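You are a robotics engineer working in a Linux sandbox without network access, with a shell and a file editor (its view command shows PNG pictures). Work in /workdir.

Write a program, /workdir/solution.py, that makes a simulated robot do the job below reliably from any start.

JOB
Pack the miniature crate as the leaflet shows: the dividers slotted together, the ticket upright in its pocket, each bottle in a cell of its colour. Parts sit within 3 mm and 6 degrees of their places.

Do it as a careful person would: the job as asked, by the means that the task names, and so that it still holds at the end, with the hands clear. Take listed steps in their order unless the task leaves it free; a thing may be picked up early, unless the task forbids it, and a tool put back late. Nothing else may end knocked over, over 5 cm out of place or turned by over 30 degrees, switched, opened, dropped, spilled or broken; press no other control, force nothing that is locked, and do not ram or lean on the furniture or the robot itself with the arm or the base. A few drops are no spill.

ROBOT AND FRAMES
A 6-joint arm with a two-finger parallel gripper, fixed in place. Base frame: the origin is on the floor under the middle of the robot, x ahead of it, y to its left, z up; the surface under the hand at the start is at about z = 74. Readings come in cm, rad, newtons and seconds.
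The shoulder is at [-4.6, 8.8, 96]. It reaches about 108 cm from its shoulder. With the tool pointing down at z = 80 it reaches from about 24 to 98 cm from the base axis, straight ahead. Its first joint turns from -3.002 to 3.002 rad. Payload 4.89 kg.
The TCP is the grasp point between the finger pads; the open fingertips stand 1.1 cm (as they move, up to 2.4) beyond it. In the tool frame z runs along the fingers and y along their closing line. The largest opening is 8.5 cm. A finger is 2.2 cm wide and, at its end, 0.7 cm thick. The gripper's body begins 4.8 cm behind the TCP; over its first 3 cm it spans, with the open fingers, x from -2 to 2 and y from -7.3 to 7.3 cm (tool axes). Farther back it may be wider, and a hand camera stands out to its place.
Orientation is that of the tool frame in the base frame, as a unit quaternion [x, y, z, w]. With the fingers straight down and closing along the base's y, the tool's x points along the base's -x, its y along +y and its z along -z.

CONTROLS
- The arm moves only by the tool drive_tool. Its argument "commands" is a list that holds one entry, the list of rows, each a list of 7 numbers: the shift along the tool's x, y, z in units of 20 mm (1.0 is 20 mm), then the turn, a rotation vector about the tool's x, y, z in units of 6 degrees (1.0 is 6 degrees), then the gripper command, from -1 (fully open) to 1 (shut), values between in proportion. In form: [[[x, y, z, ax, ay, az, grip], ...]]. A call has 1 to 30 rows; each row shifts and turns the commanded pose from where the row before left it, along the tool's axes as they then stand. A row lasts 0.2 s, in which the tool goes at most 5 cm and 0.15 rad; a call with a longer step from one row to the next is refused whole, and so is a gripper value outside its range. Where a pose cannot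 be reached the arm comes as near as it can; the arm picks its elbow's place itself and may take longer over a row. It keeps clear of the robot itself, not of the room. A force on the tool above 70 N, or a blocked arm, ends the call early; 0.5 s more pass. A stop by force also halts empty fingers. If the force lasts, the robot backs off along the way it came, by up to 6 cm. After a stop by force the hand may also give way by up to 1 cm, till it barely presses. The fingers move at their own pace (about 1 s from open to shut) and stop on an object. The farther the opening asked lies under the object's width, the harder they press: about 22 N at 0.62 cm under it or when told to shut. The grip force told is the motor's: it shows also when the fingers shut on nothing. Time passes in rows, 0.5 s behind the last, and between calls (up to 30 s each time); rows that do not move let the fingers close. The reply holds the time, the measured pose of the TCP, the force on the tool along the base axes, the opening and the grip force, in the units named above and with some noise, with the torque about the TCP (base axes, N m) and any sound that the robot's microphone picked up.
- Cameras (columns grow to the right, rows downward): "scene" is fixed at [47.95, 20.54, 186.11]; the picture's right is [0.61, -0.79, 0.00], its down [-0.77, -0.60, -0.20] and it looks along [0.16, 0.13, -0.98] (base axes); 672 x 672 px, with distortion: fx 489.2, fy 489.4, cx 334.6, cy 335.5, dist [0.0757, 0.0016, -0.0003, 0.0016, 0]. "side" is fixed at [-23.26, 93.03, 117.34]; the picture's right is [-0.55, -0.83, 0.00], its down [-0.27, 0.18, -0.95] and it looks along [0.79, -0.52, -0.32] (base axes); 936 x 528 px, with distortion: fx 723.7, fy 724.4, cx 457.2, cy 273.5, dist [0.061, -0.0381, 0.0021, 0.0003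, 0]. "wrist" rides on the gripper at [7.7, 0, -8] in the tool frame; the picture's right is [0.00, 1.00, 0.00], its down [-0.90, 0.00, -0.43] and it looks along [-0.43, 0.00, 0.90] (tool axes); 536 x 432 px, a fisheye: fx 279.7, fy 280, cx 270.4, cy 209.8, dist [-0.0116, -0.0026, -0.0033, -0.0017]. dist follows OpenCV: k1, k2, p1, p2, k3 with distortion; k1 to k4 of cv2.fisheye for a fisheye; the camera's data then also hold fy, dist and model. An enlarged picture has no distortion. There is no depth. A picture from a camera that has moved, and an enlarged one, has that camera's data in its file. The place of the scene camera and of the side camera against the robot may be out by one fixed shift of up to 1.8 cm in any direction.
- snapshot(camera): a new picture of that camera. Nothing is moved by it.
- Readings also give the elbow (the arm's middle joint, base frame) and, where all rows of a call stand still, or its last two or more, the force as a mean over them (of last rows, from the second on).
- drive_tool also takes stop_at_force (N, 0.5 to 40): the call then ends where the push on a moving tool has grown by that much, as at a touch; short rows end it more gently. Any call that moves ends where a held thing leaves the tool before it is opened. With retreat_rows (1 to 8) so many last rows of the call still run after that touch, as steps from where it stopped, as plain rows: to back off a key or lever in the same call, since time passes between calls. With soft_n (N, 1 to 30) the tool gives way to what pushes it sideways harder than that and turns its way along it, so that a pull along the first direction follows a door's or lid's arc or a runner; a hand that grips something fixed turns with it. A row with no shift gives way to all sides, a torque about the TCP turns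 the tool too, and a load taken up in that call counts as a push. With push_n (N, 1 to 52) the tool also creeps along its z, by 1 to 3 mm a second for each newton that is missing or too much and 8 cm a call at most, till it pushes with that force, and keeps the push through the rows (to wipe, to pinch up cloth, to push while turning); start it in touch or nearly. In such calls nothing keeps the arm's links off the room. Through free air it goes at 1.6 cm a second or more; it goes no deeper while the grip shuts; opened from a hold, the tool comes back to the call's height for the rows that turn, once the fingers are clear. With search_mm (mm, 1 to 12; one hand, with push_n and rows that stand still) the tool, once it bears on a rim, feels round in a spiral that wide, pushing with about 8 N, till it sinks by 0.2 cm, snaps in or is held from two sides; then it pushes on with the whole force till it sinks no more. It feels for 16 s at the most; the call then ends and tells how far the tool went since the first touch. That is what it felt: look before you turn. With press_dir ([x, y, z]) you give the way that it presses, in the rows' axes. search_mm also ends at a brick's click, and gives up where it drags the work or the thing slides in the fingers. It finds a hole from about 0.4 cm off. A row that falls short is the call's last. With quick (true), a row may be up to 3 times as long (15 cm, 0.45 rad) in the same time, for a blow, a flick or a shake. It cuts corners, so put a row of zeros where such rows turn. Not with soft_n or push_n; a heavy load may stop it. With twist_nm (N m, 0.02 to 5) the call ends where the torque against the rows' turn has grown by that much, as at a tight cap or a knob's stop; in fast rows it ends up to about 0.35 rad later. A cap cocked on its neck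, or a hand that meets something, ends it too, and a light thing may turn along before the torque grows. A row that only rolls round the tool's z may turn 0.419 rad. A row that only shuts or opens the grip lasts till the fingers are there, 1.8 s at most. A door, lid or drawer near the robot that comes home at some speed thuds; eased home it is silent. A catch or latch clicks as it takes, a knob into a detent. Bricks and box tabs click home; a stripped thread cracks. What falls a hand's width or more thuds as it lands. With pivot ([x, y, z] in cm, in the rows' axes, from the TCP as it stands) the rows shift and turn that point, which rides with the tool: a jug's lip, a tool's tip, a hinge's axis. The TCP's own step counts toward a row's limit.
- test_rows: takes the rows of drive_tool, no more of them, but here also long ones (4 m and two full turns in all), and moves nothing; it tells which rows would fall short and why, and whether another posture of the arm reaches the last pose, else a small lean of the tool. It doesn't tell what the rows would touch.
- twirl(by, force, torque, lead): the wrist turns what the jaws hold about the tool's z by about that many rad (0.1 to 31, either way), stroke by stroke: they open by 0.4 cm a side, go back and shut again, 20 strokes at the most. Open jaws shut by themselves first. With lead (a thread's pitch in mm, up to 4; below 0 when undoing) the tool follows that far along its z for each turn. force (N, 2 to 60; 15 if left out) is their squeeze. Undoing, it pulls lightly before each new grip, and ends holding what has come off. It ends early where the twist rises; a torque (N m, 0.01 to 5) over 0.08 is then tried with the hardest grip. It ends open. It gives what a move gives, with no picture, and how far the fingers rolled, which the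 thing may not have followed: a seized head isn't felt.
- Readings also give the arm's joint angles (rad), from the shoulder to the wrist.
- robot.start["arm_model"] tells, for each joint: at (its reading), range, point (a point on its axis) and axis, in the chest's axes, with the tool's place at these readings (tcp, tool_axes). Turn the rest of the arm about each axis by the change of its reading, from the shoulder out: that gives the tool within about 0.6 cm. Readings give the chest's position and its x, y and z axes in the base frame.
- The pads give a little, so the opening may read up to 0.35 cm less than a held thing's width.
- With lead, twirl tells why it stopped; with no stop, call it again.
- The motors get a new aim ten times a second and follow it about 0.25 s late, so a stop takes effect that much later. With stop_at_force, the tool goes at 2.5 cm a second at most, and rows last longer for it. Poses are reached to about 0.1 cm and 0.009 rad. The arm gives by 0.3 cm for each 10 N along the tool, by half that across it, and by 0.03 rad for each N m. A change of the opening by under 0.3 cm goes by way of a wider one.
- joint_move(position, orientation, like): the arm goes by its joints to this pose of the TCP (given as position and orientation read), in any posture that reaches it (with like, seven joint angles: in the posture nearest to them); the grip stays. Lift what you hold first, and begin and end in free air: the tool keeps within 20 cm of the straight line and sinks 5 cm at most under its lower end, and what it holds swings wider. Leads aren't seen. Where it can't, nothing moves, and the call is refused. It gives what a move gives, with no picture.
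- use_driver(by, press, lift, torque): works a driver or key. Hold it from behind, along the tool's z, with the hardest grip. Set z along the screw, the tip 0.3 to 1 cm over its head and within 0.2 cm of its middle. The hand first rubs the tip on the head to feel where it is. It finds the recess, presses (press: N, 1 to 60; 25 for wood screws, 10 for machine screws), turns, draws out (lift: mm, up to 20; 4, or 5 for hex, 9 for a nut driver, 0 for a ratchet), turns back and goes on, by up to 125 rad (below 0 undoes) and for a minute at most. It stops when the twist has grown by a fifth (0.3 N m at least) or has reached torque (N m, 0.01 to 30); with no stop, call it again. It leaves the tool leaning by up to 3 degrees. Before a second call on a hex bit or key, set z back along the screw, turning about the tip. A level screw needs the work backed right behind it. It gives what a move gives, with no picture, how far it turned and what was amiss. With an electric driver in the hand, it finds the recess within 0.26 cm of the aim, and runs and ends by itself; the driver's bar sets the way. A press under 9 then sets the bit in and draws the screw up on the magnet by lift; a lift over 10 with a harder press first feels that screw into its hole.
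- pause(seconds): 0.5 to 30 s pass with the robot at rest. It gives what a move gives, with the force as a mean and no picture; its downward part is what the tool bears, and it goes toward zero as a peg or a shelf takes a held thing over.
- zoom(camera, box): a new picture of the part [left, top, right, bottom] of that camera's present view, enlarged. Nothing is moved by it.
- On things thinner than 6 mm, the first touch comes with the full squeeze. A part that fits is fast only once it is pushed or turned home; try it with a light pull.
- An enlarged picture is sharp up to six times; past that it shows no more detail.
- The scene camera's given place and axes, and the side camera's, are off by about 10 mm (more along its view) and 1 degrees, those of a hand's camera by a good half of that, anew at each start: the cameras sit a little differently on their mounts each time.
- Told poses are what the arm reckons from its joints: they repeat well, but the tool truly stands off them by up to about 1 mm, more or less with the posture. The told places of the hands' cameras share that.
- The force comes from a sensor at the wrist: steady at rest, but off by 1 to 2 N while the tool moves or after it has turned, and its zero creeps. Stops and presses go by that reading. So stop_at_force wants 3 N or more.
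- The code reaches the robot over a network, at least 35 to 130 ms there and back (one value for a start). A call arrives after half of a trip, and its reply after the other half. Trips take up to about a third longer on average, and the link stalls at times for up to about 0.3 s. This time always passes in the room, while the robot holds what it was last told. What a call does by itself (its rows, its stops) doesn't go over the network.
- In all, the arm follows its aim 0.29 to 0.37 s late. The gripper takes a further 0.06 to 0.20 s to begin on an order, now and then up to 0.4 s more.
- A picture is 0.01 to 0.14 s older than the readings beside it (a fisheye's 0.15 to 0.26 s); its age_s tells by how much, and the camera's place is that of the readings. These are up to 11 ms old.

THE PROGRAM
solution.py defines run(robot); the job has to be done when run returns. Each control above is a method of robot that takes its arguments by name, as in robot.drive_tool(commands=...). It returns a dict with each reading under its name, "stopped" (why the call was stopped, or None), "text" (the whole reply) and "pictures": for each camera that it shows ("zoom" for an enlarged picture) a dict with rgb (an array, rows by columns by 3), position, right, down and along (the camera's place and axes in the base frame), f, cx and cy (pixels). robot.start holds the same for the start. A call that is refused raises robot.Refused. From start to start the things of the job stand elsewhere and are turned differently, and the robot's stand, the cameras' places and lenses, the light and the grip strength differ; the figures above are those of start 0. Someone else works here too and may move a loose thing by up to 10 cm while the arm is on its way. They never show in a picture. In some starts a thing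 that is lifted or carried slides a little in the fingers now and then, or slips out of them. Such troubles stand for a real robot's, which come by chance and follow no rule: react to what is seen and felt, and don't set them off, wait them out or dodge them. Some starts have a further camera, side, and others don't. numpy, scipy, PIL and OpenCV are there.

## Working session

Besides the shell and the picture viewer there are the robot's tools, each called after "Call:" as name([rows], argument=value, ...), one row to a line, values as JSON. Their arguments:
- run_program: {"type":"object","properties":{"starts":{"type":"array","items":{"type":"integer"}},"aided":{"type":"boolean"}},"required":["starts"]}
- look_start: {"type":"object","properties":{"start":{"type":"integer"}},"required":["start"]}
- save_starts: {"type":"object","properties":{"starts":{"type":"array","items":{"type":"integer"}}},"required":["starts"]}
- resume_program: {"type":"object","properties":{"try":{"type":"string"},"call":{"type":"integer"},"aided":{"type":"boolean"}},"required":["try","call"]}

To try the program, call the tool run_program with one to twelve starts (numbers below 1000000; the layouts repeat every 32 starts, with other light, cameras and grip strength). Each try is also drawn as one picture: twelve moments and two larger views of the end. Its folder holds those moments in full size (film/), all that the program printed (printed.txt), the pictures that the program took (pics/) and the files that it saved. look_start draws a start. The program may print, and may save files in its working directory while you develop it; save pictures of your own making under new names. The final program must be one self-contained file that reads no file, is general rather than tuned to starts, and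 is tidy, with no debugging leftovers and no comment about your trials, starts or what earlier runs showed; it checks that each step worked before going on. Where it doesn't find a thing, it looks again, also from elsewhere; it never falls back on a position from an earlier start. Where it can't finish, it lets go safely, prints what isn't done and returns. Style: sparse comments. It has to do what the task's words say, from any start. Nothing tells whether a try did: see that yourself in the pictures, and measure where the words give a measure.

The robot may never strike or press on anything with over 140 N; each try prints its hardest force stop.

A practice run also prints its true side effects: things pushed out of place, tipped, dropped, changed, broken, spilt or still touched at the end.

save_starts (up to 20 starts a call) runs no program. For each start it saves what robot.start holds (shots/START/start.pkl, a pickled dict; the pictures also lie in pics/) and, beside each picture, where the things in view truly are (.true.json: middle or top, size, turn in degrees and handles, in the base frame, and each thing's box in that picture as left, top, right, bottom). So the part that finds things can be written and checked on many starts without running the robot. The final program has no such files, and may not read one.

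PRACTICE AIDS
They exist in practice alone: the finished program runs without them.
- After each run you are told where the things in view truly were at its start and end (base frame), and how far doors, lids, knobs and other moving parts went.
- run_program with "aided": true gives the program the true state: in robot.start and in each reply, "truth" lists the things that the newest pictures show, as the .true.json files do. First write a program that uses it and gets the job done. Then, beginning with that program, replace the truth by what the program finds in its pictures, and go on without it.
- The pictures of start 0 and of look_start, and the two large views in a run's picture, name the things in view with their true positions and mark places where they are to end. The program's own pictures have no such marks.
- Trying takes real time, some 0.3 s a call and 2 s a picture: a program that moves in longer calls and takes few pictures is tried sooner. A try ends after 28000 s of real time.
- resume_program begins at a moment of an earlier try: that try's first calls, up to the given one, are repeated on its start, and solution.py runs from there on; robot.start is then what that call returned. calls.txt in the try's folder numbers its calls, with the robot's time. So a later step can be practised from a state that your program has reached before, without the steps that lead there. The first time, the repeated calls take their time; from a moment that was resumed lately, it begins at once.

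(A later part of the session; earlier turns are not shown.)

```bash
cd /workdir/dev; wc -l p*.py; ls; cat p5_job.py
```

```text
   340 p1_base.py
   109 p2_shapes.py
   486 p3_vision.py
   276 p4_bench.py
   525 p5_job.py
   244 p6_job.py
    19 phantoms.py
  1999 total
build.py
col.py
e1.py
ed.py
ev.py
ev_rim.py
lib0.py
meas.py
meas2.py
mk.py
mkr.py
mkx.py
moved.py
offline.py
old
p1_base.py
p2_shapes.py
p3_vision.py
p4_bench.py
p5_job.py
p6_job.py
phantoms.py
slips.py
t1.py
t10.py
t11.py
t12.py
t13.py
t14.py
t15.py
t2.py
t3.py
t4.py
t5.py
t6.py
t7.py
t8.py
t9.py
t_glare.py
t_glare2.py
t_glare3.py
t_glare4.py
t_glare5.py
t_glare6.py
t_probe.py
t_reach.py
tools.py
tr.py
x0.npy
x_common.py
x_drop.py
x_falls.py
x_inject.py
x_inner.py
x_move.py
x_pinch.py
x_probe.py
x_res.py


# Handling

class Hands(Bench):
    def take(self, thing, grip, opening, width):
        """From above the thing: straddles it, grips it and checks that it is as wide as it should be."""
        arm, grasp = self.arm, thing.pose * grip
        above = self.kin.eased(grasp.shifted(3.6 * UP))
        if np.linalg.norm(turn_of(arm.aim.R.T @ above.R)) > 0.35 or flat_distance(arm.aim.p, above.p) > 2.5:
            self.travel(above, rest=0)
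        arm.opening = opening
        arm.move(above, step=2.5, rest=1)
        blocked = arm.move(grasp, step=0.5, touch=6) and arm.pose.p[2] > grasp.p[2] + 0.3
        if blocked or abs(arm.fingers(0) - width) > 0.12 + 0.1 * width:
            arm.fingers(opening)
            arm.move(above, step=1.5)
            raise Mishap(f"the fingers missed the {thing.name}")
        self.hold(thing, arm.pose.inverse() * thing.pose, 0.35 * width)

    def hold(self, thing, held, least_width):
        self.load, self.held, self.source = thing, held, thing.pose
        self.arm.least_width = least_width

    def bring(self, pose, **options):
        """Moves the held thing to a pose."""
        return self.arm.move(pose * self.held.inverse(), **options)

    def gap(self, seat):
        return (self.arm.pose * self.held).p[2] - seat.p[2]

    def let_go(self, opening, way=UP):
        self.load.pose = self.arm.pose * self.held
        self.load = self.held = None
        self.arm.fingers(opening)
        self.arm.move(self.kin.eased(self.arm.aim.shifted(4 * way)), step=1.5, free=False)

    def lower_onto(self, pose):
        """Carries the held thing to a pose and lowers it till it bears on what is there."""
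        self.travel(pose * self.held.inverse(), rest=0)
        self.bring(pose.shifted(3 * UP), step=1.5)
        self.bring(pose.shifted(-1.2 * UP), step=0.2, touch=5)

    def passable(self, poses, opening, obstacles, margin=0.2):
        """Whether the hand can come down to the first of the poses and go through them all."""
        poses = [*poses[::-1], *(self.kin.eased(poses[0].shifted(rise * UP)) for rise in (2, 4, 7))]
        return self.kin.reaches(*poses) and all(self.room(pose, opening, obstacles) > margin for pose in poses)

    def free_place(self, opening, *choices):
        """A pose for the held thing on a bare spot with room for the hand, from the first choice that has one."""
        self.arm.move(self.aloft(self.arm.aim), step=1.5)
        view, obstacles = self.look("scene"), self.obstacles()
        spots = sorted(self.front(box(span(-24, 24, 3), span(-21, 9, 3), (0,))),
                       key=lambda spot: flat_distance(spot, self.front([0, -15, 0])))
        roll = self.kin.solve(self.arm.aim)[1]
        for poses, margin, spot in itertools.product(choices, (4.0, 2.0), spots):
            options = [pose.shifted(spot) for pose in poses]
            for pose in sorted(options, key=lambda pose: abs(self.kin.solve(pose * self.held.inverse())[1] - roll)):
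                hand, shadow = pose * self.held.inverse(), pose(self.load.skin[::3]) * [1, 1, 0]
                around = at_height(hand.p, TABLE) + lathe([(0, margin), (0, 1.75 * margin)])
                if (min(view.share("table", shadow + TABLE * UP), view.share("table", around)) > 0.95
                        and cdist(shadow, obstacles * [1, 1, 0]).min() > margin
                        and self.kin.reaches(hand) and self.passable([hand.shifted(UP)], opening, obstacles, 1.05)):
                    return pose
        raise Trouble("there is no free place on the table")

    def set_down(self, *choices):
        thing, opening = self.load, self.arm.width + 1.4
        place = self.free_place(opening, *choices)
        self.lower_onto(place)
        self.let_go(opening, -self.arm.aim.R[:, 2])
        thing.pose = place

    def put_back(self):
        thing = self.load
        self.lower_onto(self.source)
        self.let_go(self.arm.width + 0.9)
        thing.pose = self.source

    def note_drop(self):
        if isinstance(self.load, Part):
            self.load.pose = (self.arm.pose * self.held).at(TABLE + 6)
        else:
            self.dropped = self.load
        self.load = self.held = None


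STEEP, FLAT, PINCH_LEAN = 0.6, 0.99, 0.3


def edge_grip(x, depth, flip, lean):
    """A grip across a plate's thickness, in its frame, with the fingertips that deep below the top edge."""
    R = tool(flip, lean)
    return Pose(np.array([x, 0, 1.1 * abs(np.sin(lean)) - depth]) - fingertip(0) * R[:, 2], R)


def flat_pose(plate, middle, yaw):
    """A plate lying flat, its top edge towards yaw."""
    return Pose(middle, rot((yaw + np.pi / 2) * UP) @ rot([np.pi / 2, 0, 0])) * Pose(-plate.middle)


class Fallen(Hands):
    """Gets a plate that leans or lies back into the fingers. Where a finger fits under its top edge it is hooked
    there; a flat one is first laid over a ledge, and one that allows neither is pushed to where it does."""

    def locate_plate(self, part):
        plate = part.plate
        self.tag = 'fallen'

        def known():
            wood = [self.rack(RACK)] + [other.pose(other.plate.corners) for other in self.parts if other is not part]
            return [bottle.pose(BOTTLE_HULL) for bottle in self.bottles] + wood * (plate is not TICKET)

        sightings = (find_patch(view, stray_map(view, plate.tint, known() + [self.leaflet(LEAFLET_SKIN)]), self.crate, 5)
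                     for view in self.lookouts())
        for attempt, centre in enumerate(itertools.chain([part.pose(plate.middle)], sightings)):
            views = []
            for yaw in self.rack.yaw + 0.3 + 0.6 * attempt + np.arange(4 * (centre is not None)) * np.pi / 2:
                if self.view_from(at_height(centre, TABLE + 26) - 13.5 * heading(yaw), yaw, 0.1):
                    views.append(self.look(points=at_height(centre, TABLE) + lathe([(0, 14), (7, 14)])))
                    self.notice_bottles(views[-1])
            if len(views) < 2:
                continue
            if flat_distance(centre, self.rack.p) < 20 and not self.refit_rack(views):
                self.locate_rack()
                self.refit_rack(views)
            pose = find_plate(views, plate, centre, known())
            if pose:
                dbg('NOTE found', plate.name, self.rack.inverse()(pose(plate.middle)).round(1), 'slope', np.degrees(np.arcsin(pose.R[2, 2])).round(), 'roll', pose.R[2, 0].round(2))
                self.log_truth(plate.name, pose(plate.middle))
                level = pose.R[2, 1] > 0.9993
                part.pose = flat_pose(plate, pose(plate.middle), bearing(pose.R[:, 2])) if level else pose
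                self.refit_rack(views, [pose(plate.corners)])
                return
        raise Trouble(f"the {part.name} was not found")

    def plan_hook(self, plate, pose, obstacles):
        """How far the plate has to be raised, the opening, the grip and the hand's way: under the top edge,
        then up until shutting the fingers lays the plate along the pads."""
        end = plate.length / 2 - 1.2
        raised = lambda angle: pose * Pose(plate.foot, rot([-angle, 0, 0])) * Pose(-plate.foot)
        rises = np.radians([0, 15, 30, 38, 45, 52])
        options = itertools.product(rises, (0, -end, end), (0, -0.3, 0.3), (2.1, 1.6), (0, np.pi))
        cost = lambda rise, x, lean, depth, _: rise + 0.1 * abs(x) + abs(lean) - 0.5 * depth
        for rise, x, lean, depth, flip in sorted(options, key=lambda option: cost(*option)):
            R = raised(rise).R
            if R[2, 2] < 0.5 or R[2, 1] < -0.1:
                continue
            opening = max(1.5, 0.5 + (0.8 + depth * np.sin(rise)) / np.cos(rise))
            grip, play = edge_grip(x, depth, flip, lean), (opening - plate.thickness) / 2
            way = [Pose(pose.p, R) * grip.shifted([0, play - 0.5, back]) for back in (depth + 1.5, 1.5, 0)]
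            for angle in np.linspace(0, max(0, rise - play / plate.height), 4) if rise else ():
                way.append(Pose(raised(angle).p, R) * grip.shifted([0, play, 0]))
            if self.passable(way, opening, obstacles):
                dbg('hook plan rise', np.degrees(rise).round(), 'x', x, 'lean', lean, 'depth', depth, 'opening', round(opening, 1))
                return rise + abs(lean) - depth, opening, grip, way
        return None

    def hook(self, part, edge):
        """Takes the plate by one of its edges; False if there is no room."""
        arm, plate = self.arm, part.plate
        plan = self.plan_hook(plate, part.pose * edge, self.obstacles(part))
        if not plan:
            return False
        _, opening, grip, way = plan
        dbg('NOTE hook')
        self.travel(way[0], rest=0)
        arm.opening = opening
        arm.move(way[0], step=1.5, rest=3)
        if not arm.move(way[2], step=0.4, touch=6):
            arm.move(*way[2:], step=0.4, touch=8)
            if 0.4 * plate.thickness < arm.fingers(0) < plate.thickness + 0.2:
                self.hold(part, (edge * grip).inverse(), 0.35 * plate.thickness)
                return True
            arm.fingers(opening)
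        arm.move(arm.aim * Pose([0, 0, -3.5]), step=1.0)
        raise Mishap(f"the fingers missed the fallen {part.name}")

    def lay_down(self):
        """Lays the held plate on the table, as flat as the grip allows."""
        dbg('NOTE lay down')
        inward = self.held.R[2]
        far_edge = max(self.load.plate.edges, key=lambda edge: edge.R[:, 2] @ inward)
        tilted = Pose(np.zeros(3), rot([np.pi / 2 + 0.8 * (abs(inward[1]) < 0.5), 0, 0])) * far_edge.inverse()
        self.set_down([standing(0, 0, 0.15, yaw) * tilted for yaw in self.crate.yaw + np.arange(12) * np.pi / 6])

    def pinches(self, plate, pose, obstacles):
        """The grips across a low plate's narrow way, with the corners of the fingertips, that the hand has room for."""
        crosswise = plate.length < plate.height
        if pose.R[2, 1] < (0.7 if crosswise else FLAT):
            return {}
        along = np.array([0, 0, 1.0] if crosswise else [PITCH / 2, 0, 0])
        middle = plate.middle + [0, 1.1 * np.sin(PINCH_LEAN) - plate.thickness / 2, 0]
        turns = [rot([-np.pi / 2, 0, 0]) @ tool(flip + crosswise * np.pi / 2, lean)
                 for lean in (-PINCH_LEAN, PINCH_LEAN) for flip in (0, np.pi)]
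        grips = [Pose(middle + side * along - fingertip(plate.narrow) * R[:, 2], R)
                 for side in (0, 1, -1) for R in turns]
        return {i: grip for i, grip in enumerate(grips)
                if all(self.passable([(pose * grip).shifted(0.3 * UP)], plate.narrow + play, obstacles, 0.1)
                       for play in (0.9, 0))}

    def ledges(self, plate, obstacles):
        """Poses in which the plate lies firmly on the rack, the crate or their plates, its top edge jutting out."""
        bases = [(self.rack, (x, RACK_HALF[1])) for x in (RACK_HALF[0], SHORT.length / 2, LONG.length / 2)]
        for (base, half), side in itertools.product(bases + [(self.crate, CRATE_HALF)], range(4)):
            edge = base * standing(0, 0, 0, side * np.pi / 2)
            for along in (0, 2, -2, 4, -4, 6, -6, 8, -8)[:9 if base is self.rack and side % 2 == 0 else 1]:
                middle = edge([half[side % 2] + 2.0 - plate.height / 2, along, 0])
                out, aside, z = Pose(middle, edge.R).inverse()(obstacles).T
                beyond = np.maximum(abs(out) - plate.height / 2, abs(aside) - plate.length / 2)
                top = z[beyond < 0.4].max(initial=0)
                bears = (beyond < -0.15) & (abs(aside) < plate.length / 2 - 0.9) & (z > top - 0.12)
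                bearing_points = np.float32(np.c_[out, aside][bears])
                foot = bearing_points[bearing_points[:, 0] < 0.9 - plate.height / 2, 1]
                if (len(foot) and foot.min() < -1 and foot.max() > 1
                        and cv2.pointPolygonTest(cv2.convexHull(bearing_points), (0, 0), True) > 0.45):
                    yield flat_pose(plate, middle + (top + plate.thickness / 2) * UP, edge.yaw)

    def lay_on_ledge(self, part):
        arm, plate, obstacles = self.arm, part.plate, self.obstacles(part)
        grips = self.pinches(plate, part.pose, obstacles)
        if not grips:
            return False
        options = []
        for ledge in self.ledges(plate, obstacles):
            shared = grips.keys() & self.pinches(plate, ledge, obstacles).keys()
            plan = shared and self.plan_hook(plate, ledge, obstacles)
            if plan:
                options.append((plan[0], grips[min(shared)], ledge))
        if not options:
            raise Trouble(f"there is no ledge from which to take the fallen {part.name}")
        _, grip, ledge = min(options, key=lambda option: option[0])
        dbg('NOTE pinch; ledge', self.rack.inverse()(ledge(plate.middle)).round(1), self.crate.inverse()(ledge(plate.middle)).round(1))
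        grasp, opening = part.pose * grip, plate.narrow + 0.9
        self.travel(grasp, rest=0)
        arm.opening = opening
        arm.move(grasp.shifted(1.2 * UP), step=1.5, rest=3)
        if arm.move(grasp.shifted(-0.6 * UP), step=0.15, touch=6):
            back = (fingertip(opening) - fingertip(plate.narrow)) * grasp.R[:, 2]
            arm.move(arm.aim.shifted(back - 0.06 * UP), rest=1, free=False)
        if arm.fingers(plate.narrow - 0.7) < plate.narrow - 0.35:
            arm.fingers(opening)
            raise Mishap(f"the fingers missed the fallen {part.name}")
        self.hold(part, arm.pose.inverse() * part.pose, plate.narrow - 0.45)
        arm.move(arm.aim.shifted(UP), step=0.4, free=False)
        self.lower_onto(ledge)
        self.let_go(opening)
        return True

    def strokes(self, plate, pose):
        """Pushes of the shut fingertips against an edge of the plate or on its face, the shortest first:
        where they start, the stroke, whether it is on the face, and where the plate should end."""
        lowest, middle = pose(plate.corners)[:, 2].min(), pose(plate.middle)
        flat = flat_pose(plate, at_height(middle, lowest + 0.2), bearing(pose.R[:, 2]))
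        sides = [side * plate.length / 2 * pose.R[:, 0] for side in (1, -1)]
        sides += [side * plate.height / 2 * pose.R[:, 2] for side in (1, -1) if pose.R[2, 1] > 0.8]
        drags = [heading(pose.yaw + turn) for turn in np.arange(16) * np.pi / 8 if pose.R[2, 1] > 0.96]
< truncated lines 325-331 >
                if way @ pose.R[:, 1] > -0.02:
                    yield middle + 0.6 * UP, 1.6 * length * way, True, flat.shifted(length * way)

    def fingertip_way(self, spot, stroke, yaw, obstacles):
        """The hand's poses for a stroke of the shut fingertips, or None if there is no room for them."""
        tips = [spot + share * stroke for share in span(0, 1, 2.0 / np.linalg.norm(stroke))]
        for turn in np.array([1, -1, 0, 2]) * np.pi / 2:
            R = max((self.kin.eased(Pose(tip + 3 * UP, tool(yaw + turn))).R for tip in tips), key=lambda R: R[2, 2])
            way = [Pose(tip - fingertip(0) * R[:, 2], R) for tip in tips]
            if self.passable(way, 0, obstacles, 0.1):
                return way
        return None

    def plan_shove(self, part, tried):
        """The shortest new stroke after which the plate can be taken, or else the longest that there is room for."""
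        plate, pose, obstacles = part.plate, part.pose, self.obstacles(part)
        local = pose.inverse()(obstacles) - plate.middle - [0, 1, 0]
        bulk = [plate.length / 2 + 0.2, 0.65, plate.height / 2 + 0.2]
        in_the_way = lambda shift: (abs(local - shift @ pose.R) < bulk).all(1).sum()
        plan = None
        for spot, stroke, on_face, end in self.strokes(plate, pose):
            if any(flat_distance(spot, there) < 1 and unit(stroke) @ unit(before) > 0.9 for there, before in tried):
                continue
            if max(in_the_way(share * stroke) for share in span(0, 1, 0.1)) > in_the_way(0 * stroke) + 2:
                continue
            way = self.fingertip_way(spot, stroke, pose.yaw, obstacles)
            if way:
                plan = spot, way, on_face, end
                way_to_take = self.plan_hook if end.R[2, 2] > STEEP else self.pinches
                if way_to_take(plate, end, obstacles):
                    break
        return plan

    def shove(self, part, tried):
        arm, plan = self.arm, self.plan_shove(part, tried)
        if not plan:
            raise Mishap(f"the fallen {part.name} cannot be taken")
        spot, way, on_face, end = plan
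        stroke = way[-1].p - way[0].p
        tried.append((spot, stroke))
        dbg('NOTE shove on_face', on_face, stroke.round(1))
        self.travel(way[0], rest=0)
        arm.opening = 0
        arm.move(way[0].shifted(2.5 * UP), step=1.0, rest=3)
        low = on_face or spot[2] < part.pose(part.plate.corners)[:, 2].min() + 0.55
        if arm.move(way[0].shifted(-1.2 * low * UP), step=0.2, touch=6) and not on_face:
            arm.move(arm.aim.shifted(0.12 * UP), rest=1, free=False)
        arm.move(arm.aim.shifted(stroke), step=0.4, rest=2, **({"push": 4} if on_face else {"touch": 8}))
        arm.move(self.kin.eased(arm.aim.shifted(4 * UP)), step=1.0)
        part.pose = end


class Plates(Fallen):
    def plate_grips(self, plate):
        """Grips on the top edge in the plate's frame, each with a cost that is least for the firmest."""
        depths = (2.1,) if plate is TICKET else (3.0, 2.2, 1.5)
        for lean in np.radians([0, -10, 10, -20, 20, -30, -40, -50]):
            for depth, flip in itertools.product(depths, (0, np.pi)):
                slant = (depth - 1.1 * abs(np.sin(lean))) * np.tan(lean) * (0.5 if plate is LONG else 1)
                x = np.cos(flip) * (1.55 if plate is TICKET else slant)
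                yield abs(lean) + 0.1 * (lean > 0) - 0.15 * depth, edge_grip(x, depth, flip, lean)

    def plan_plate(self, part):
        """The best grip and seat (a divider fits either way round) that are within reach and clear of all else."""
        obstacles = self.obstacles(part)
        seats = [part.seat] if part.plate is TICKET and part.place == "rack" else [part.seat, part.seat * HALF_TURN]
        roll = self.kin.solve(self.arm.aim)[1]
        options, tilts = [], (0, 0.07, -0.07, 0.14, -0.14, 0.24, -0.24)
        for (cost, grip), seat, tilt in itertools.product(self.plate_grips(part.plate), seats, tilts):
            tilted = Pose([0, 0, -1], rot([tilt, 0, 0])) * Pose([0, 0, 1]) * grip
            a, b = part.pose * tilted, self.crate * seat * grip
            if self.kin.reaches(a, a.shifted(1.5 * UP), b, b.shifted(9 * UP)):
                turns = abs(self.kin.solve(a)[1] - self.kin.solve(b)[1]) + 0.5 * abs(self.kin.solve(a)[1] - roll)
                options.append((cost + 8 * abs(tilt) + 0.03 * turns, grip, tilted, seat))
        for _, grip, tilted, seat in sorted(options, key=lambda option: option[0]):
            a, b = part.pose * tilted, self.crate * seat * grip
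            if min(self.room(a, 2.0, obstacles), self.room(b, 1.2, obstacles)) > 0.12:
                dbg('plan', part.name, grip.p.round(2), 'lean', np.degrees(np.arccos(-grip.R[2, 2])).round(), 'tilt', turn_of(grip.R.T @ tilted.R).round(2))
                return grip, tilted, seat
        raise Trouble(f"the {part.name} is out of reach")

    def see_standing(self, part, leeway):
        """Looks at a plate from above and corrects its pose; tells whether it stands there, give or take the leeway."""
        plate = part.plate
        self.arm.opening = 6.0
        self.travel(part.pose * self.plan_plate(part)[1])
        self.tag = plate.name + ' hover'
        view = self.look(points=part.pose(plate.corners * [1 + 3.5 / plate.length, 15, 1]))
        showing = plate.upper(plate.height - (RACK_TOP - RACK_FLOOR) * (plate is TICKET))
        fit = Fit([view], showing, part.pose, (1.0, 0.6, 0.03, 0.02, 0, 0.04), (1.0, 0.8, 0.6, 0.3, 0.15), in_sight())
        dbg('plate', plate.name, np.round(fit.shift, 3), round(fit.support, 2), np.round(fit.pose.p, 2), np.degrees(fit.pose.yaw))
        self.log_truth(plate.name, fit.pose([0, 0, -plate.height / 2]))
        moved = np.linalg.norm(fit.pose(plate.corners) - part.pose(plate.corners), axis=1).max()
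        stands = fit.support > 0.55 and moved < leeway
        if stands:
            part.pose = standing(*fit.pose([0, 0, -plate.height + 1])[:2], part.pose.p[2], fit.pose.yaw)
        return stands

    def pick_plate(self, part):
        """Takes the plate, wherever it is, and returns the way round in which it is to sit in the crate."""
        if self.load and self.held.R[2, 2] < -0.5 and part.refusals % 4 < 3:
            return self.regrip(part)
        if self.load:
            self.lay_down()
        if part.place == "rack" and not self.see_standing(part, 0.7):
            self.locate_rack()
            if not self.see_standing(part, 1.2):
                part.place = "loose"
        shoves = []
        for _ in range(12 * (part.place == "loose")):
            self.locate_plate(part)
            if part.pose.R[2, 2] > 0.997:
                break
            if self.hook(part, part.plate.edges[0]):
                return self.regrip(part)
            if self.lay_on_ledge(part):
                continue
            if any(self.hook(part, edge) for edge in part.plate.edges[1:]):
                self.lay_down()
            else:
                self.shove(part, shoves)
        if part.pose.R[2, 2] <= 0.997:
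            raise Mishap(f"the {part.name} stays out of reach")
        grip, tilted, seat = self.plan_plate(part)
        part.place = "loose"
        self.take(part, tilted, 2.0, part.plate.thickness)
        self.held = grip.inverse()
        self.arm.move(self.kin.eased(self.arm.aim.shifted(2.0 * UP)), step=0.7, free=False)
        return seat

    def regrip(self, part):
        """Stands the held plate on the table between the loosened fingers, which levels it, and grips it anew."""
        arm, plate = self.arm, part.plate
        yaws = self.crate.yaw + np.arange(8) * np.pi / 4
        place = self.free_place(1.0, [standing(0, 0, plate.height, yaw) for yaw in yaws])
        self.lower_onto(place)
        dbg('NOTE regrip', round(self.gap(place), 2))
        part.pose = place
        grip, _, seat = self.plan_plate(part)
        if (place * grip).R[:, 1] @ arm.pose.R[:, 1] < 0:
            part.pose = place * HALF_TURN
        self.load = self.held = None
        arm.fingers(plate.thickness + 0.45)
        arm.move(part.pose * grip, step=0.5, rest=2, touch=8)
        if arm.fingers(0) < 0.4 * plate.thickness:
            raise Mishap(f"the fingers lost the {part.name}")
        self.hold(part, arm.aim.inverse() * part.pose, 0.35 * plate.thickness)
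        return seat

    def check_held_plate(self, seat, slack):
        """One picture of the held plate and the crate together, so that the camera's errors cancel.
        Tells whether the plate was about where it was thought to be."""
        plate = self.load.plate
        pose = self.aloft(seat * self.held.inverse())
        eye = pose(HAND_CAMERA)
        ends = (pose * self.held)(box((-plate.length / 2, plate.length / 2), (0,), (-plate.height,)))
        end = min(ends, key=lambda p: flat_distance(p, eye))
        backdrop = eye + (end - eye) * (TABLE + 3.4 - eye[2]) / (end[2] - eye[2])
        wanted = np.clip(self.crate.inverse()(eye + seat.p - backdrop)[:2], 3 - CRATE_HALF, CRATE_HALF - 3)
        self.travel(pose.shifted((self.crate([*wanted, 0]) - eye) * [1, 1, 0]))
        expected = self.arm.pose * self.held
        self.tag = plate.name + ' check'
        view = self.look(points=np.r_[self.crate(CRATE * [1.1, 1.15, 1]), expected(plate.corners * [1.1, 1, 0.5])])
        wood = [part.pose(part.plate.corners) for part in self.parts if part.place == "crate" and plate is not TICKET]
        fit = Fit([view], plate.upper(plate.height), expected, (slack, 0.05, 0.2, 0.01, 0.003, 0.01),
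                  (4 * slack, 0.3, 0.15, 0.1), in_sight(wood))
        dbg('held', plate.name, fit.shift.round(3), round(fit.support, 2))
        self.log_truth(plate.name, fit.pose([0, 0, -plate.height / 2]))
        if fit.support > 0.5:
            self.held = self.held.nudged(fit.shift * [1, 1, 0, 1, 0, 1])
        self.refit_crate(view, [fit.pose(plate.corners)])
        return abs(fit.shift[0]) < 0.45

    def feel(self, seat, zero):
        """The force on the held plate in the seat's axes, and its moment about the middle of the lower edge."""
        force, torque = np.split(self.arm.wrench - zero, 2)
        middle = (self.arm.pose * self.held)([0, 0, -self.load.plate.height])
        return force @ seat.R, (torque + np.cross(self.arm.pose.p - middle, force)) @ seat.R[:, 1]

    def feel_way_in(self, seat, top, mouth, inside):
        """Lowers the plate in small steps, giving way wherever it catches. top, mouth and inside are heights over the
        seat: where it is free, where it can first catch, and where it is guided. Returns the corrected seat or None."""
        arm, plate, height = self.arm, self.load.plate, mouth + 0.5
        self.bring(seat.shifted(top * UP), step=1.5, rest=2)
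        if self.bring(seat.shifted(height * UP), step=0.14, touch=3):
            height = self.gap(seat) + 0.5
        self.bring(seat.shifted(height * UP), rest=3, free=False)
        zero, offset, catches, guesses = arm.wrench, np.zeros(3), 0, 0
        while height > inside:
            height -= 0.14
            self.bring(seat * Pose(offset + height * UP), rest=2, free=False)
            force, moment = self.feel(seat, zero)
            dbg('   feel', round(height, 2), offset.round(2), force.round(1), round(moment, 1), (seat.inverse() * arm.pose * self.held).p.round(2))
            if force[2] < 2.4:
                if np.linalg.norm(force) < 0.8:
                    arm.trust_reading()
                    zero = 0.7 * zero + 0.3 * arm.wrench
                offset[:2] += 0.025 * np.sign(force[:2]) * np.maximum(abs(force[:2]) - 0.8, 0)
                continue
            catches += 1
            if catches > 10 or abs(offset).max() > 0.7:
                return None
            height = self.gap(seat) + 0.28
            self.bring(seat * Pose(offset + height * UP), rest=1, free=False)
            cue = np.array([force[0] + moment / (plate.length / 2) * (plate is not TICKET), force[1]]) / force[2]
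            if (abs(cue) > (0.5, 0.4)).any():
                offset[:2] += 0.09 * np.sign(cue) * (abs(cue) > (0.5, 0.4))
            else:
                guesses += 1
                side = np.sign(moment + 1e-3) if guesses == 1 else -side
                offset[int(plate is not TICKET)] = side * 0.13 * ((guesses + 1) // 2)
            self.bring(seat * Pose(offset + height * UP), rest=1)
        return seat * Pose(offset)

    def insert_plate(self, seat):
        """Tells whether the held plate went home."""
        plate = self.load.plate
        if plate is TICKET:
            outward, below_rim = -self.crate.R[:, 1], RIM - POCKET_FLOOR - 0.3
            past_rim = seat.shifted(0.3 * outward + below_rim * UP)
            self.bring(past_rim.shifted(3.5 * UP), step=1.5, rest=1)
            if self.bring(past_rim, step=0.25, touch=4):
                return False
            seat = self.feel_way_in(seat.shifted(0.04 * outward), below_rim, POCKET_TOP - POCKET_FLOOR, 1.3)
        else:
            mouth = (RIM if plate is LONG else GRID_TOP - 0.2) - FLOOR
            seat = self.feel_way_in(seat, mouth + 3.0, mouth, RIM - FLOOR - 0.9)
        for force in (6, 14) if seat else ():
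            self.bring(seat.shifted(-0.15 * UP), step=0.3, touch=force)
            dbg('gap', self.gap(seat))
            if self.gap(seat) < 0.8:
                break
        return bool(seat) and self.gap(seat) < (1.2 if plate is TICKET else 2.5)

    def seated(self, part, view):
        seat, plate = self.crate * part.seat, part.plate
        cover = [bottle.pose(BOTTLE_HULL) for bottle in self.packed.values()]
        top_edge = lambda view, pose, points, tint: (pose.inverse()(points)[:, 2] > -0.1) & ~hidden(view, points, cover)
        fit = Fit([view], plate.upper(0.5), seat, (0.1, 0.15, 0.3, 0, 0.04, 0.01), (0.4, 0.2, 0.1), top_edge)
        edge = fit.pose(box(span(0.3, plate.length - 0.3) - plate.length / 2, (0,), (0,)))
        shows = (sample(view.tint(plate.tint), view.project(edge)) > LEAST_STEP[plate.tint]).mean()
        dbg('seated', part.name, fit.shift.round(3), round(fit.support, 2), round(shows, 2))
        self.log_truth(part.name, seat([0, 0, -part.plate.height / 2]))
        return shows > 0.7 and fit.support > 0.3 and abs(fit.shift[2]) < 0.35 and abs(fit.shift[4]) < 0.05

    def fit_plate(self, part):
        slack = 0.15 if part.place == "rack" else 0.3
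        seat = self.pick_plate(part)
        for _ in range(4):
            if self.check_held_plate(self.crate * seat, slack):
                break
        if not self.insert_plate(self.crate * seat):
            part.refusals += 1
            raise Mishap(f"the {part.name} does not enter")
        self.let_go(1.2)
        self.tag = part.name + ' placed'
        if not any(self.seated(part, self.look_into_crate(turn)) for turn in (0, 1, 2)):
            raise Mishap(f"the {part.name} is not seated")
        part.pose, part.place = self.crate * part.seat, "crate"
```

```bash
cd /workdir/dev; sed -n 318,335p p5_job.py | head -0; sed -n 232,250p p5_job.py; cat p6_job.py
```

```text
        _, grip, ledge = min(options, key=lambda option: option[0])
        dbg('NOTE pinch; ledge', self.rack.inverse()(ledge(plate.middle)).round(1), self.crate.inverse()(ledge(plate.middle)).round(1))
        grasp, opening = part.pose * grip, plate.narrow + 0.9
        self.travel(grasp, rest=0)
        arm.opening = opening
        arm.move(grasp.shifted(1.2 * UP), step=1.5, rest=3)
        if arm.move(grasp.shifted(-0.6 * UP), step=0.15, touch=6):
            back = (fingertip(opening) - fingertip(plate.narrow)) * grasp.R[:, 2]
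            arm.move(arm.aim.shifted(back - 0.06 * UP), rest=1, free=False)
        if arm.fingers(plate.narrow - 0.7) < plate.narrow - 0.35:
            arm.fingers(opening)
            raise Mishap(f"the fingers missed the fallen {part.name}")
        self.hold(part, arm.pose.inverse() * part.pose, plate.narrow - 0.45)
        arm.move(arm.aim.shifted(UP), step=0.4, free=False)
        self.lower_onto(ledge)
        self.let_go(opening)
        return True

    def strokes(self, plate, pose):
class Bottles(Hands):
    def cap_grip(self, yaw, lean):
        R = tool(yaw, lean)
        return Pose(np.array([0, 0, BOTTLE_H - 1.1]) - (fingertip(2 * CAP_R) - 1.0) * R[:, 2], R)

    def best_grip(self, foot, leans, opening, obstacles):
        """The cap grip on a bottle standing here that is in reach, has room and needs the least lean and turn."""
        roll, options = self.kin.solve(self.arm.aim)[1], []
        for lean, yaw in itertools.product(leans, self.crate.yaw + np.arange(24) * np.pi / 12):
            grip = self.cap_grip(yaw, lean)
            pose = Pose(foot) * grip
            if self.kin.reaches(pose, pose.shifted(3 * UP)):
                options.append((abs(lean) + 0.15 * (lean > 0) + 0.04 * abs(self.kin.solve(pose)[1] - roll), lean, grip))
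        best = (np.inf, None, None)
        for cost, lean, grip in sorted(options, key=lambda option: option[0]):
            if cost < best[0]:
                pose = Pose(foot) * grip
                room = min(self.room(self.kin.eased(pose.shifted(rise * UP)), opening, obstacles) for rise in (0, 5))
                if room > 0.05:
                    best = min(best, (cost + 0.5 * max(0, 1 - room) ** 2, lean, grip), key=lambda option: option[0])
        return best[1:]

    def choose_bottle(self, colour):
        if not any(bottle.colour == colour for bottle in self.bottles):
            self.survey()
        wanted = [bottle for bottle in self.bottles if bottle.colour == colour]
        if not wanted:
            raise Trouble(f"no {colour} bottle was found")
        return min(wanted, key=lambda bottle: flat_distance(bottle.middle, self.crate.p) + 30 * bottle.failures)

    def grip_for(self, bottle, opening=3.6):
        leans = np.radians([0, -8, 8, -16, 16, -24, 24, -32, -40, -46, -52])
        lean, grip = self.best_grip(bottle.pose.p, leans, opening, self.obstacles(bottle))
        if not grip:
            raise Mishap(f"no grip on the {bottle.name} is within reach")
        return lean, grip

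    def sight_bottle(self, bottle):
        """Goes above a bottle and finds its exact pose."""
        for _ in range(3):
            expected, upright = bottle.middle, bottle.upright
            if upright:
                self.arm.opening = 6.0
                self.travel(self.aloft(Pose(bottle.pose.p) * self.grip_for(bottle)[1]).shifted(2.5 * UP))
            else:
                self.view_from(expected + 23 * UP, bearing(expected - self.kin.foot) + np.arange(4) * np.pi / 2, -0.2)
            self.tag = 'bottle hover'
            view = self.look(points=at_height(expected, TABLE) + lathe([(0, 9), (10, 7)]))
            if bottle not in self.notice_bottles(view):
                if bottle in self.bottles:
                    self.bottles.remove(bottle)
                self.notice_bottles(self.look())
                raise Mishap(f"the {bottle.name} is not where it was")
            if flat_distance(bottle.middle, expected) < 2 and bottle.upright == upright:
                break
        sigma = (1, 1, 0, 0, 0, 0) if bottle.upright else (0, 1, 1, 0.2, 0, 0)
        fit = Fit([view], bottle.pieces, bottle.pose, sigma, (0.6, 0.3, 0.15), bottle_edges)
        dbg('fit', np.round(fit.shift, 2), round(fit.support, 2), 'moved', (fit.pose([0, 0, 4.9]) - expected).round(1))
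        self.log_truth(bottle.colour, fit.pose([0, 0, 4.9]))
        bottle.pose = fit.pose

    def lying_grips(self, bottle):
        """Grips across a lying bottle, the handiest first: their slant, the opening, the width and the hand's pose."""
        yaw, slants = bearing(bottle.pose.R[:, 2]), np.radians([45, 52, 38, 30, 15, 0, -15, -30, -45])
        spots = ((4.6, BOTTLE_R), (3.2, BOTTLE_R), (1.8, BOTTLE_R), (8.9, CAP_R))
        rolls, raised = (0, 0.25, -0.25, 0.45, -0.45), rot(np.arcsin(bottle.pose.R[2, 2]) * heading(yaw - np.pi / 2))
        for roll, slant, play, (along, radius), flip in itertools.product(rolls, slants, (1.7, 0.7), spots, (0, 1)):
            R = raised @ rot(roll * heading(yaw)) @ tool(yaw + flip * np.pi, slant if flip else -slant)
            corner = 1.1 * abs(np.sin(slant)) + (radius + play / 2 + 0.75) * abs(np.sin(roll))
            depth = min(0.7 * radius, (BOTTLE_R - 0.3 - corner) / np.cos(slant))
            if depth > 0.15:
                grasp = Pose(bottle.pose([0, 0, along]) - (fingertip(2 * radius) - depth) * R[:, 2], R)
                yield slant, 2 * radius + play, 2 * radius, grasp

    def stand_up(self, bottle):
        """Grips a fallen bottle aslant and stands it on a free spot, or else lays it where that can be done."""
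        obstacles = self.obstacles(bottle)
        for slant, opening, width, grasp in self.lying_grips(bottle):
            if self.passable([grasp], opening, obstacles, 0.05):
                dbg('NOTE stand up', np.degrees(slant), opening, 'roll', grasp.R[2, 1].round(2))
                self.take(bottle, bottle.pose.inverse() * grasp, opening, width)
                yaws = self.crate.yaw + np.arange(12) * np.pi / 6
                upright = [standing(0, 0, 0, yaw) for yaw in yaws if slant > 0.5]
                return self.set_down(upright, [lying(BOTTLE_R * UP, yaw) for yaw in yaws])
        raise Mishap(f"the fallen {bottle.name} cannot be gripped")

    def clear_crate(self, bottle):
        """Looks for a dropped bottle on and in the crate and, if it is there, takes it to the table."""
        self.tag = 'stray'
        views, ticket = [self.look_into_crate(turn, 1.3) for turn in (0, 1, 2)], self.parts[-1]
        empty = [Pose(self.crate(foot)) for cell, foot in enumerate(CELLS) if cell not in self.packed]
        inside = [pose for pose in empty if sum(cap_shows(view, pose) for view in views) >= 2]
        known = [other.pose(CAP) for other in self.bottles if other is not bottle] + [ticket.pose(TICKET.corners)]
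        on_top = find_stray(views, bottle, self.crate, known + self.packed_caps() + [self.leaflet(LEAFLET_SKIN)])
        dbg('NOTE strays', bool(on_top), len(inside))
        if on_top and on_top.p[2] > TABLE + 2.5 and self.over_crate(on_top.p, 2.0):
            self.log_truth(bottle.colour, on_top([0, 0, 4.9]))
            bottle.pose = on_top
            self.stand_up(bottle)
        elif inside:
            bottle.pose = inside[0]
            self.take(bottle, self.grip_for(bottle, 2.7)[1], 2.7, 2 * CAP_R)
            self.set_down([standing(0, 0, 0, yaw) for yaw in np.arange(12) * np.pi / 6])

    def lower_into_cell(self, seat):
        """Tells whether the held bottle went in."""
        self.travel(seat * self.held.inverse(), rest=0)
        for offset in ((0, 0), (0.3, 0), (-0.3, 0), (0, 0.3), (0, -0.3)):
            aim = seat.shifted(self.crate.R[:, :2] @ offset)
            if self.bring(aim.shifted((GRID_TOP + 1.6) * UP), step=0.5, touch=8):
                return False
            if not self.bring(aim.shifted(4.6 * UP), step=0.25, touch=5):
                self.bring(aim.shifted(-0.15 * UP), step=0.45, touch=6)
            dbg('gap', self.gap(seat))
            if self.gap(seat) < 2.0:
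                return True
        return False

    def upright_bottle(self, colour):
        """A bottle of that colour, seen standing just now."""
        if self.load:
            self.put_back()
        if self.dropped:
            self.clear_crate(self.dropped)
            self.dropped = None
            self.survey()
        bottle = self.choose_bottle(colour)
        bottle.failures += 1
        for _ in range(4):
            self.sight_bottle(bottle)
            if bottle.upright:
                return bottle
            self.stand_up(bottle)
        raise Mishap(f"the {bottle.name} does not stay standing")

    def fill_cell(self, cell, colour):
        arm, bottle = self.arm, self.upright_bottle(colour)
        lean, grip = self.grip_for(bottle)
        foot = self.crate(CELLS[cell])
        _, placing = self.best_grip(foot, [lean], 2.7, self.obstacles(bottle))
        if not placing:
            raise Mishap("the hand has no room at the cell")
        self.take(bottle, grip, 3.6, 2 * CAP_R)
        if not self.lower_into_cell(standing(*foot, bearing(placing.R[:, 1]) - bearing(grip.R[:, 1]))):
            raise Mishap(f"the {bottle.name} does not enter its cell")
        self.dropped = bottle
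        self.let_go(2.7)
        bottle.pose = Pose(foot)
        arm.opening = 6.0
        arm.move(self.kin.eased(arm.aim.shifted(3 * UP)), rest=2)
        self.tag = 'bottle placed'
        if not (cap_shows(self.look(points=self.crate(CRATE * [1.1, 1.2, 1.8])), bottle.pose)
                or any(cap_shows(self.look_into_crate(turn), bottle.pose) for turn in (0, 1))):
            raise Mishap(f"the {bottle.name} is not in its cell")
        self.log_truth(bottle.colour, bottle.middle)
        self.dropped = None
        self.bottles.remove(bottle)
        self.packed[cell] = bottle


class Job(Plates, Bottles):
    def insist(self, step, *things):
        """Makes attempts at a step until one ends without a mishap."""
        for attempt in range(10):
            try:
                if attempt:
                    self.arm.move(self.aloft(self.arm.aim), step=1.5)
                return step(*things)
            except Mishap as mishap:
                print(f"Trying again: {mishap}.")
                dbg('MISHAP', mishap, 'call', self.robot.calls)
                if isinstance(mishap, Slipped):
                    self.note_drop()
        raise Trouble("too many attempts went wrong")

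    def audit(self):
        """Looks the crate over and strikes off what is not in its place any more."""
        self.tag = 'audit'
        views, ticket = [self.look_into_crate(turn) for turn in (0, 1, 2)], self.parts[-1]
        self.packed = {cell: bottle for cell, bottle in self.packed.items()
                       if any(cap_shows(view, bottle.pose) for view in views)}
        if not any(self.seated(ticket, view) for view in views):
            ticket.place = "loose"

    def undone(self):
        names = [f"the {part.name}" for part in self.parts if part.place != "crate"]
        empty = [cell for cell in range(len(CELLS)) if cell not in self.packed]
        return names + [f"the bottle in row {cell // 4 + 1}, place {cell % 4 + 1}" for cell in empty]

    def pack(self):
        self.insist(self.locate_crate)
        plan = self.insist(self.read_plan)
        self.insist(self.locate_rack)
        self.insist(self.survey)
        for _ in range(2):
            for part in self.parts:
                if part.place != "crate":
                    self.insist(self.fit_plate, part)
            for cell, colour in enumerate(plan):
                if cell not in self.packed:
                    self.insist(self.fill_cell, cell, colour)
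            self.insist(self.audit)
            if not self.undone():
                return

    def withdraw(self):
        """Puts down whatever is still held and takes the hand up and away."""
        if self.load:
            self.put_back()
        self.arm.move(self.aloft(self.arm.aim), step=1.5)
        self.arm.opening = FULL_OPEN
        self.travel(self.home)


#D
class Counted:
    def __init__(self, robot):
        self.inner, self.calls, self.last = robot, 0, robot.start
        self.start, self.Refused = robot.start, robot.Refused

    def __getattr__(self, name):
        def call(**options):
            self.calls += 1
            self.last = getattr(self.inner, name)(**options)
            return self.last
        return call
#E


def run(robot):
    #D
    robot = Counted(robot)
    #E
    job = Job(robot)
    for step in (job.pack, lambda: job.insist(job.withdraw)):
        try:
            step()
        except Exception as problem:
            print(f"Stopped: {problem}.")
            #D
            import traceback
            dbg(traceback.format_exc())
            #E
    print(f"Not in place: {', '.join(job.undone())}." if job.undone() else "The crate is packed.")
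```

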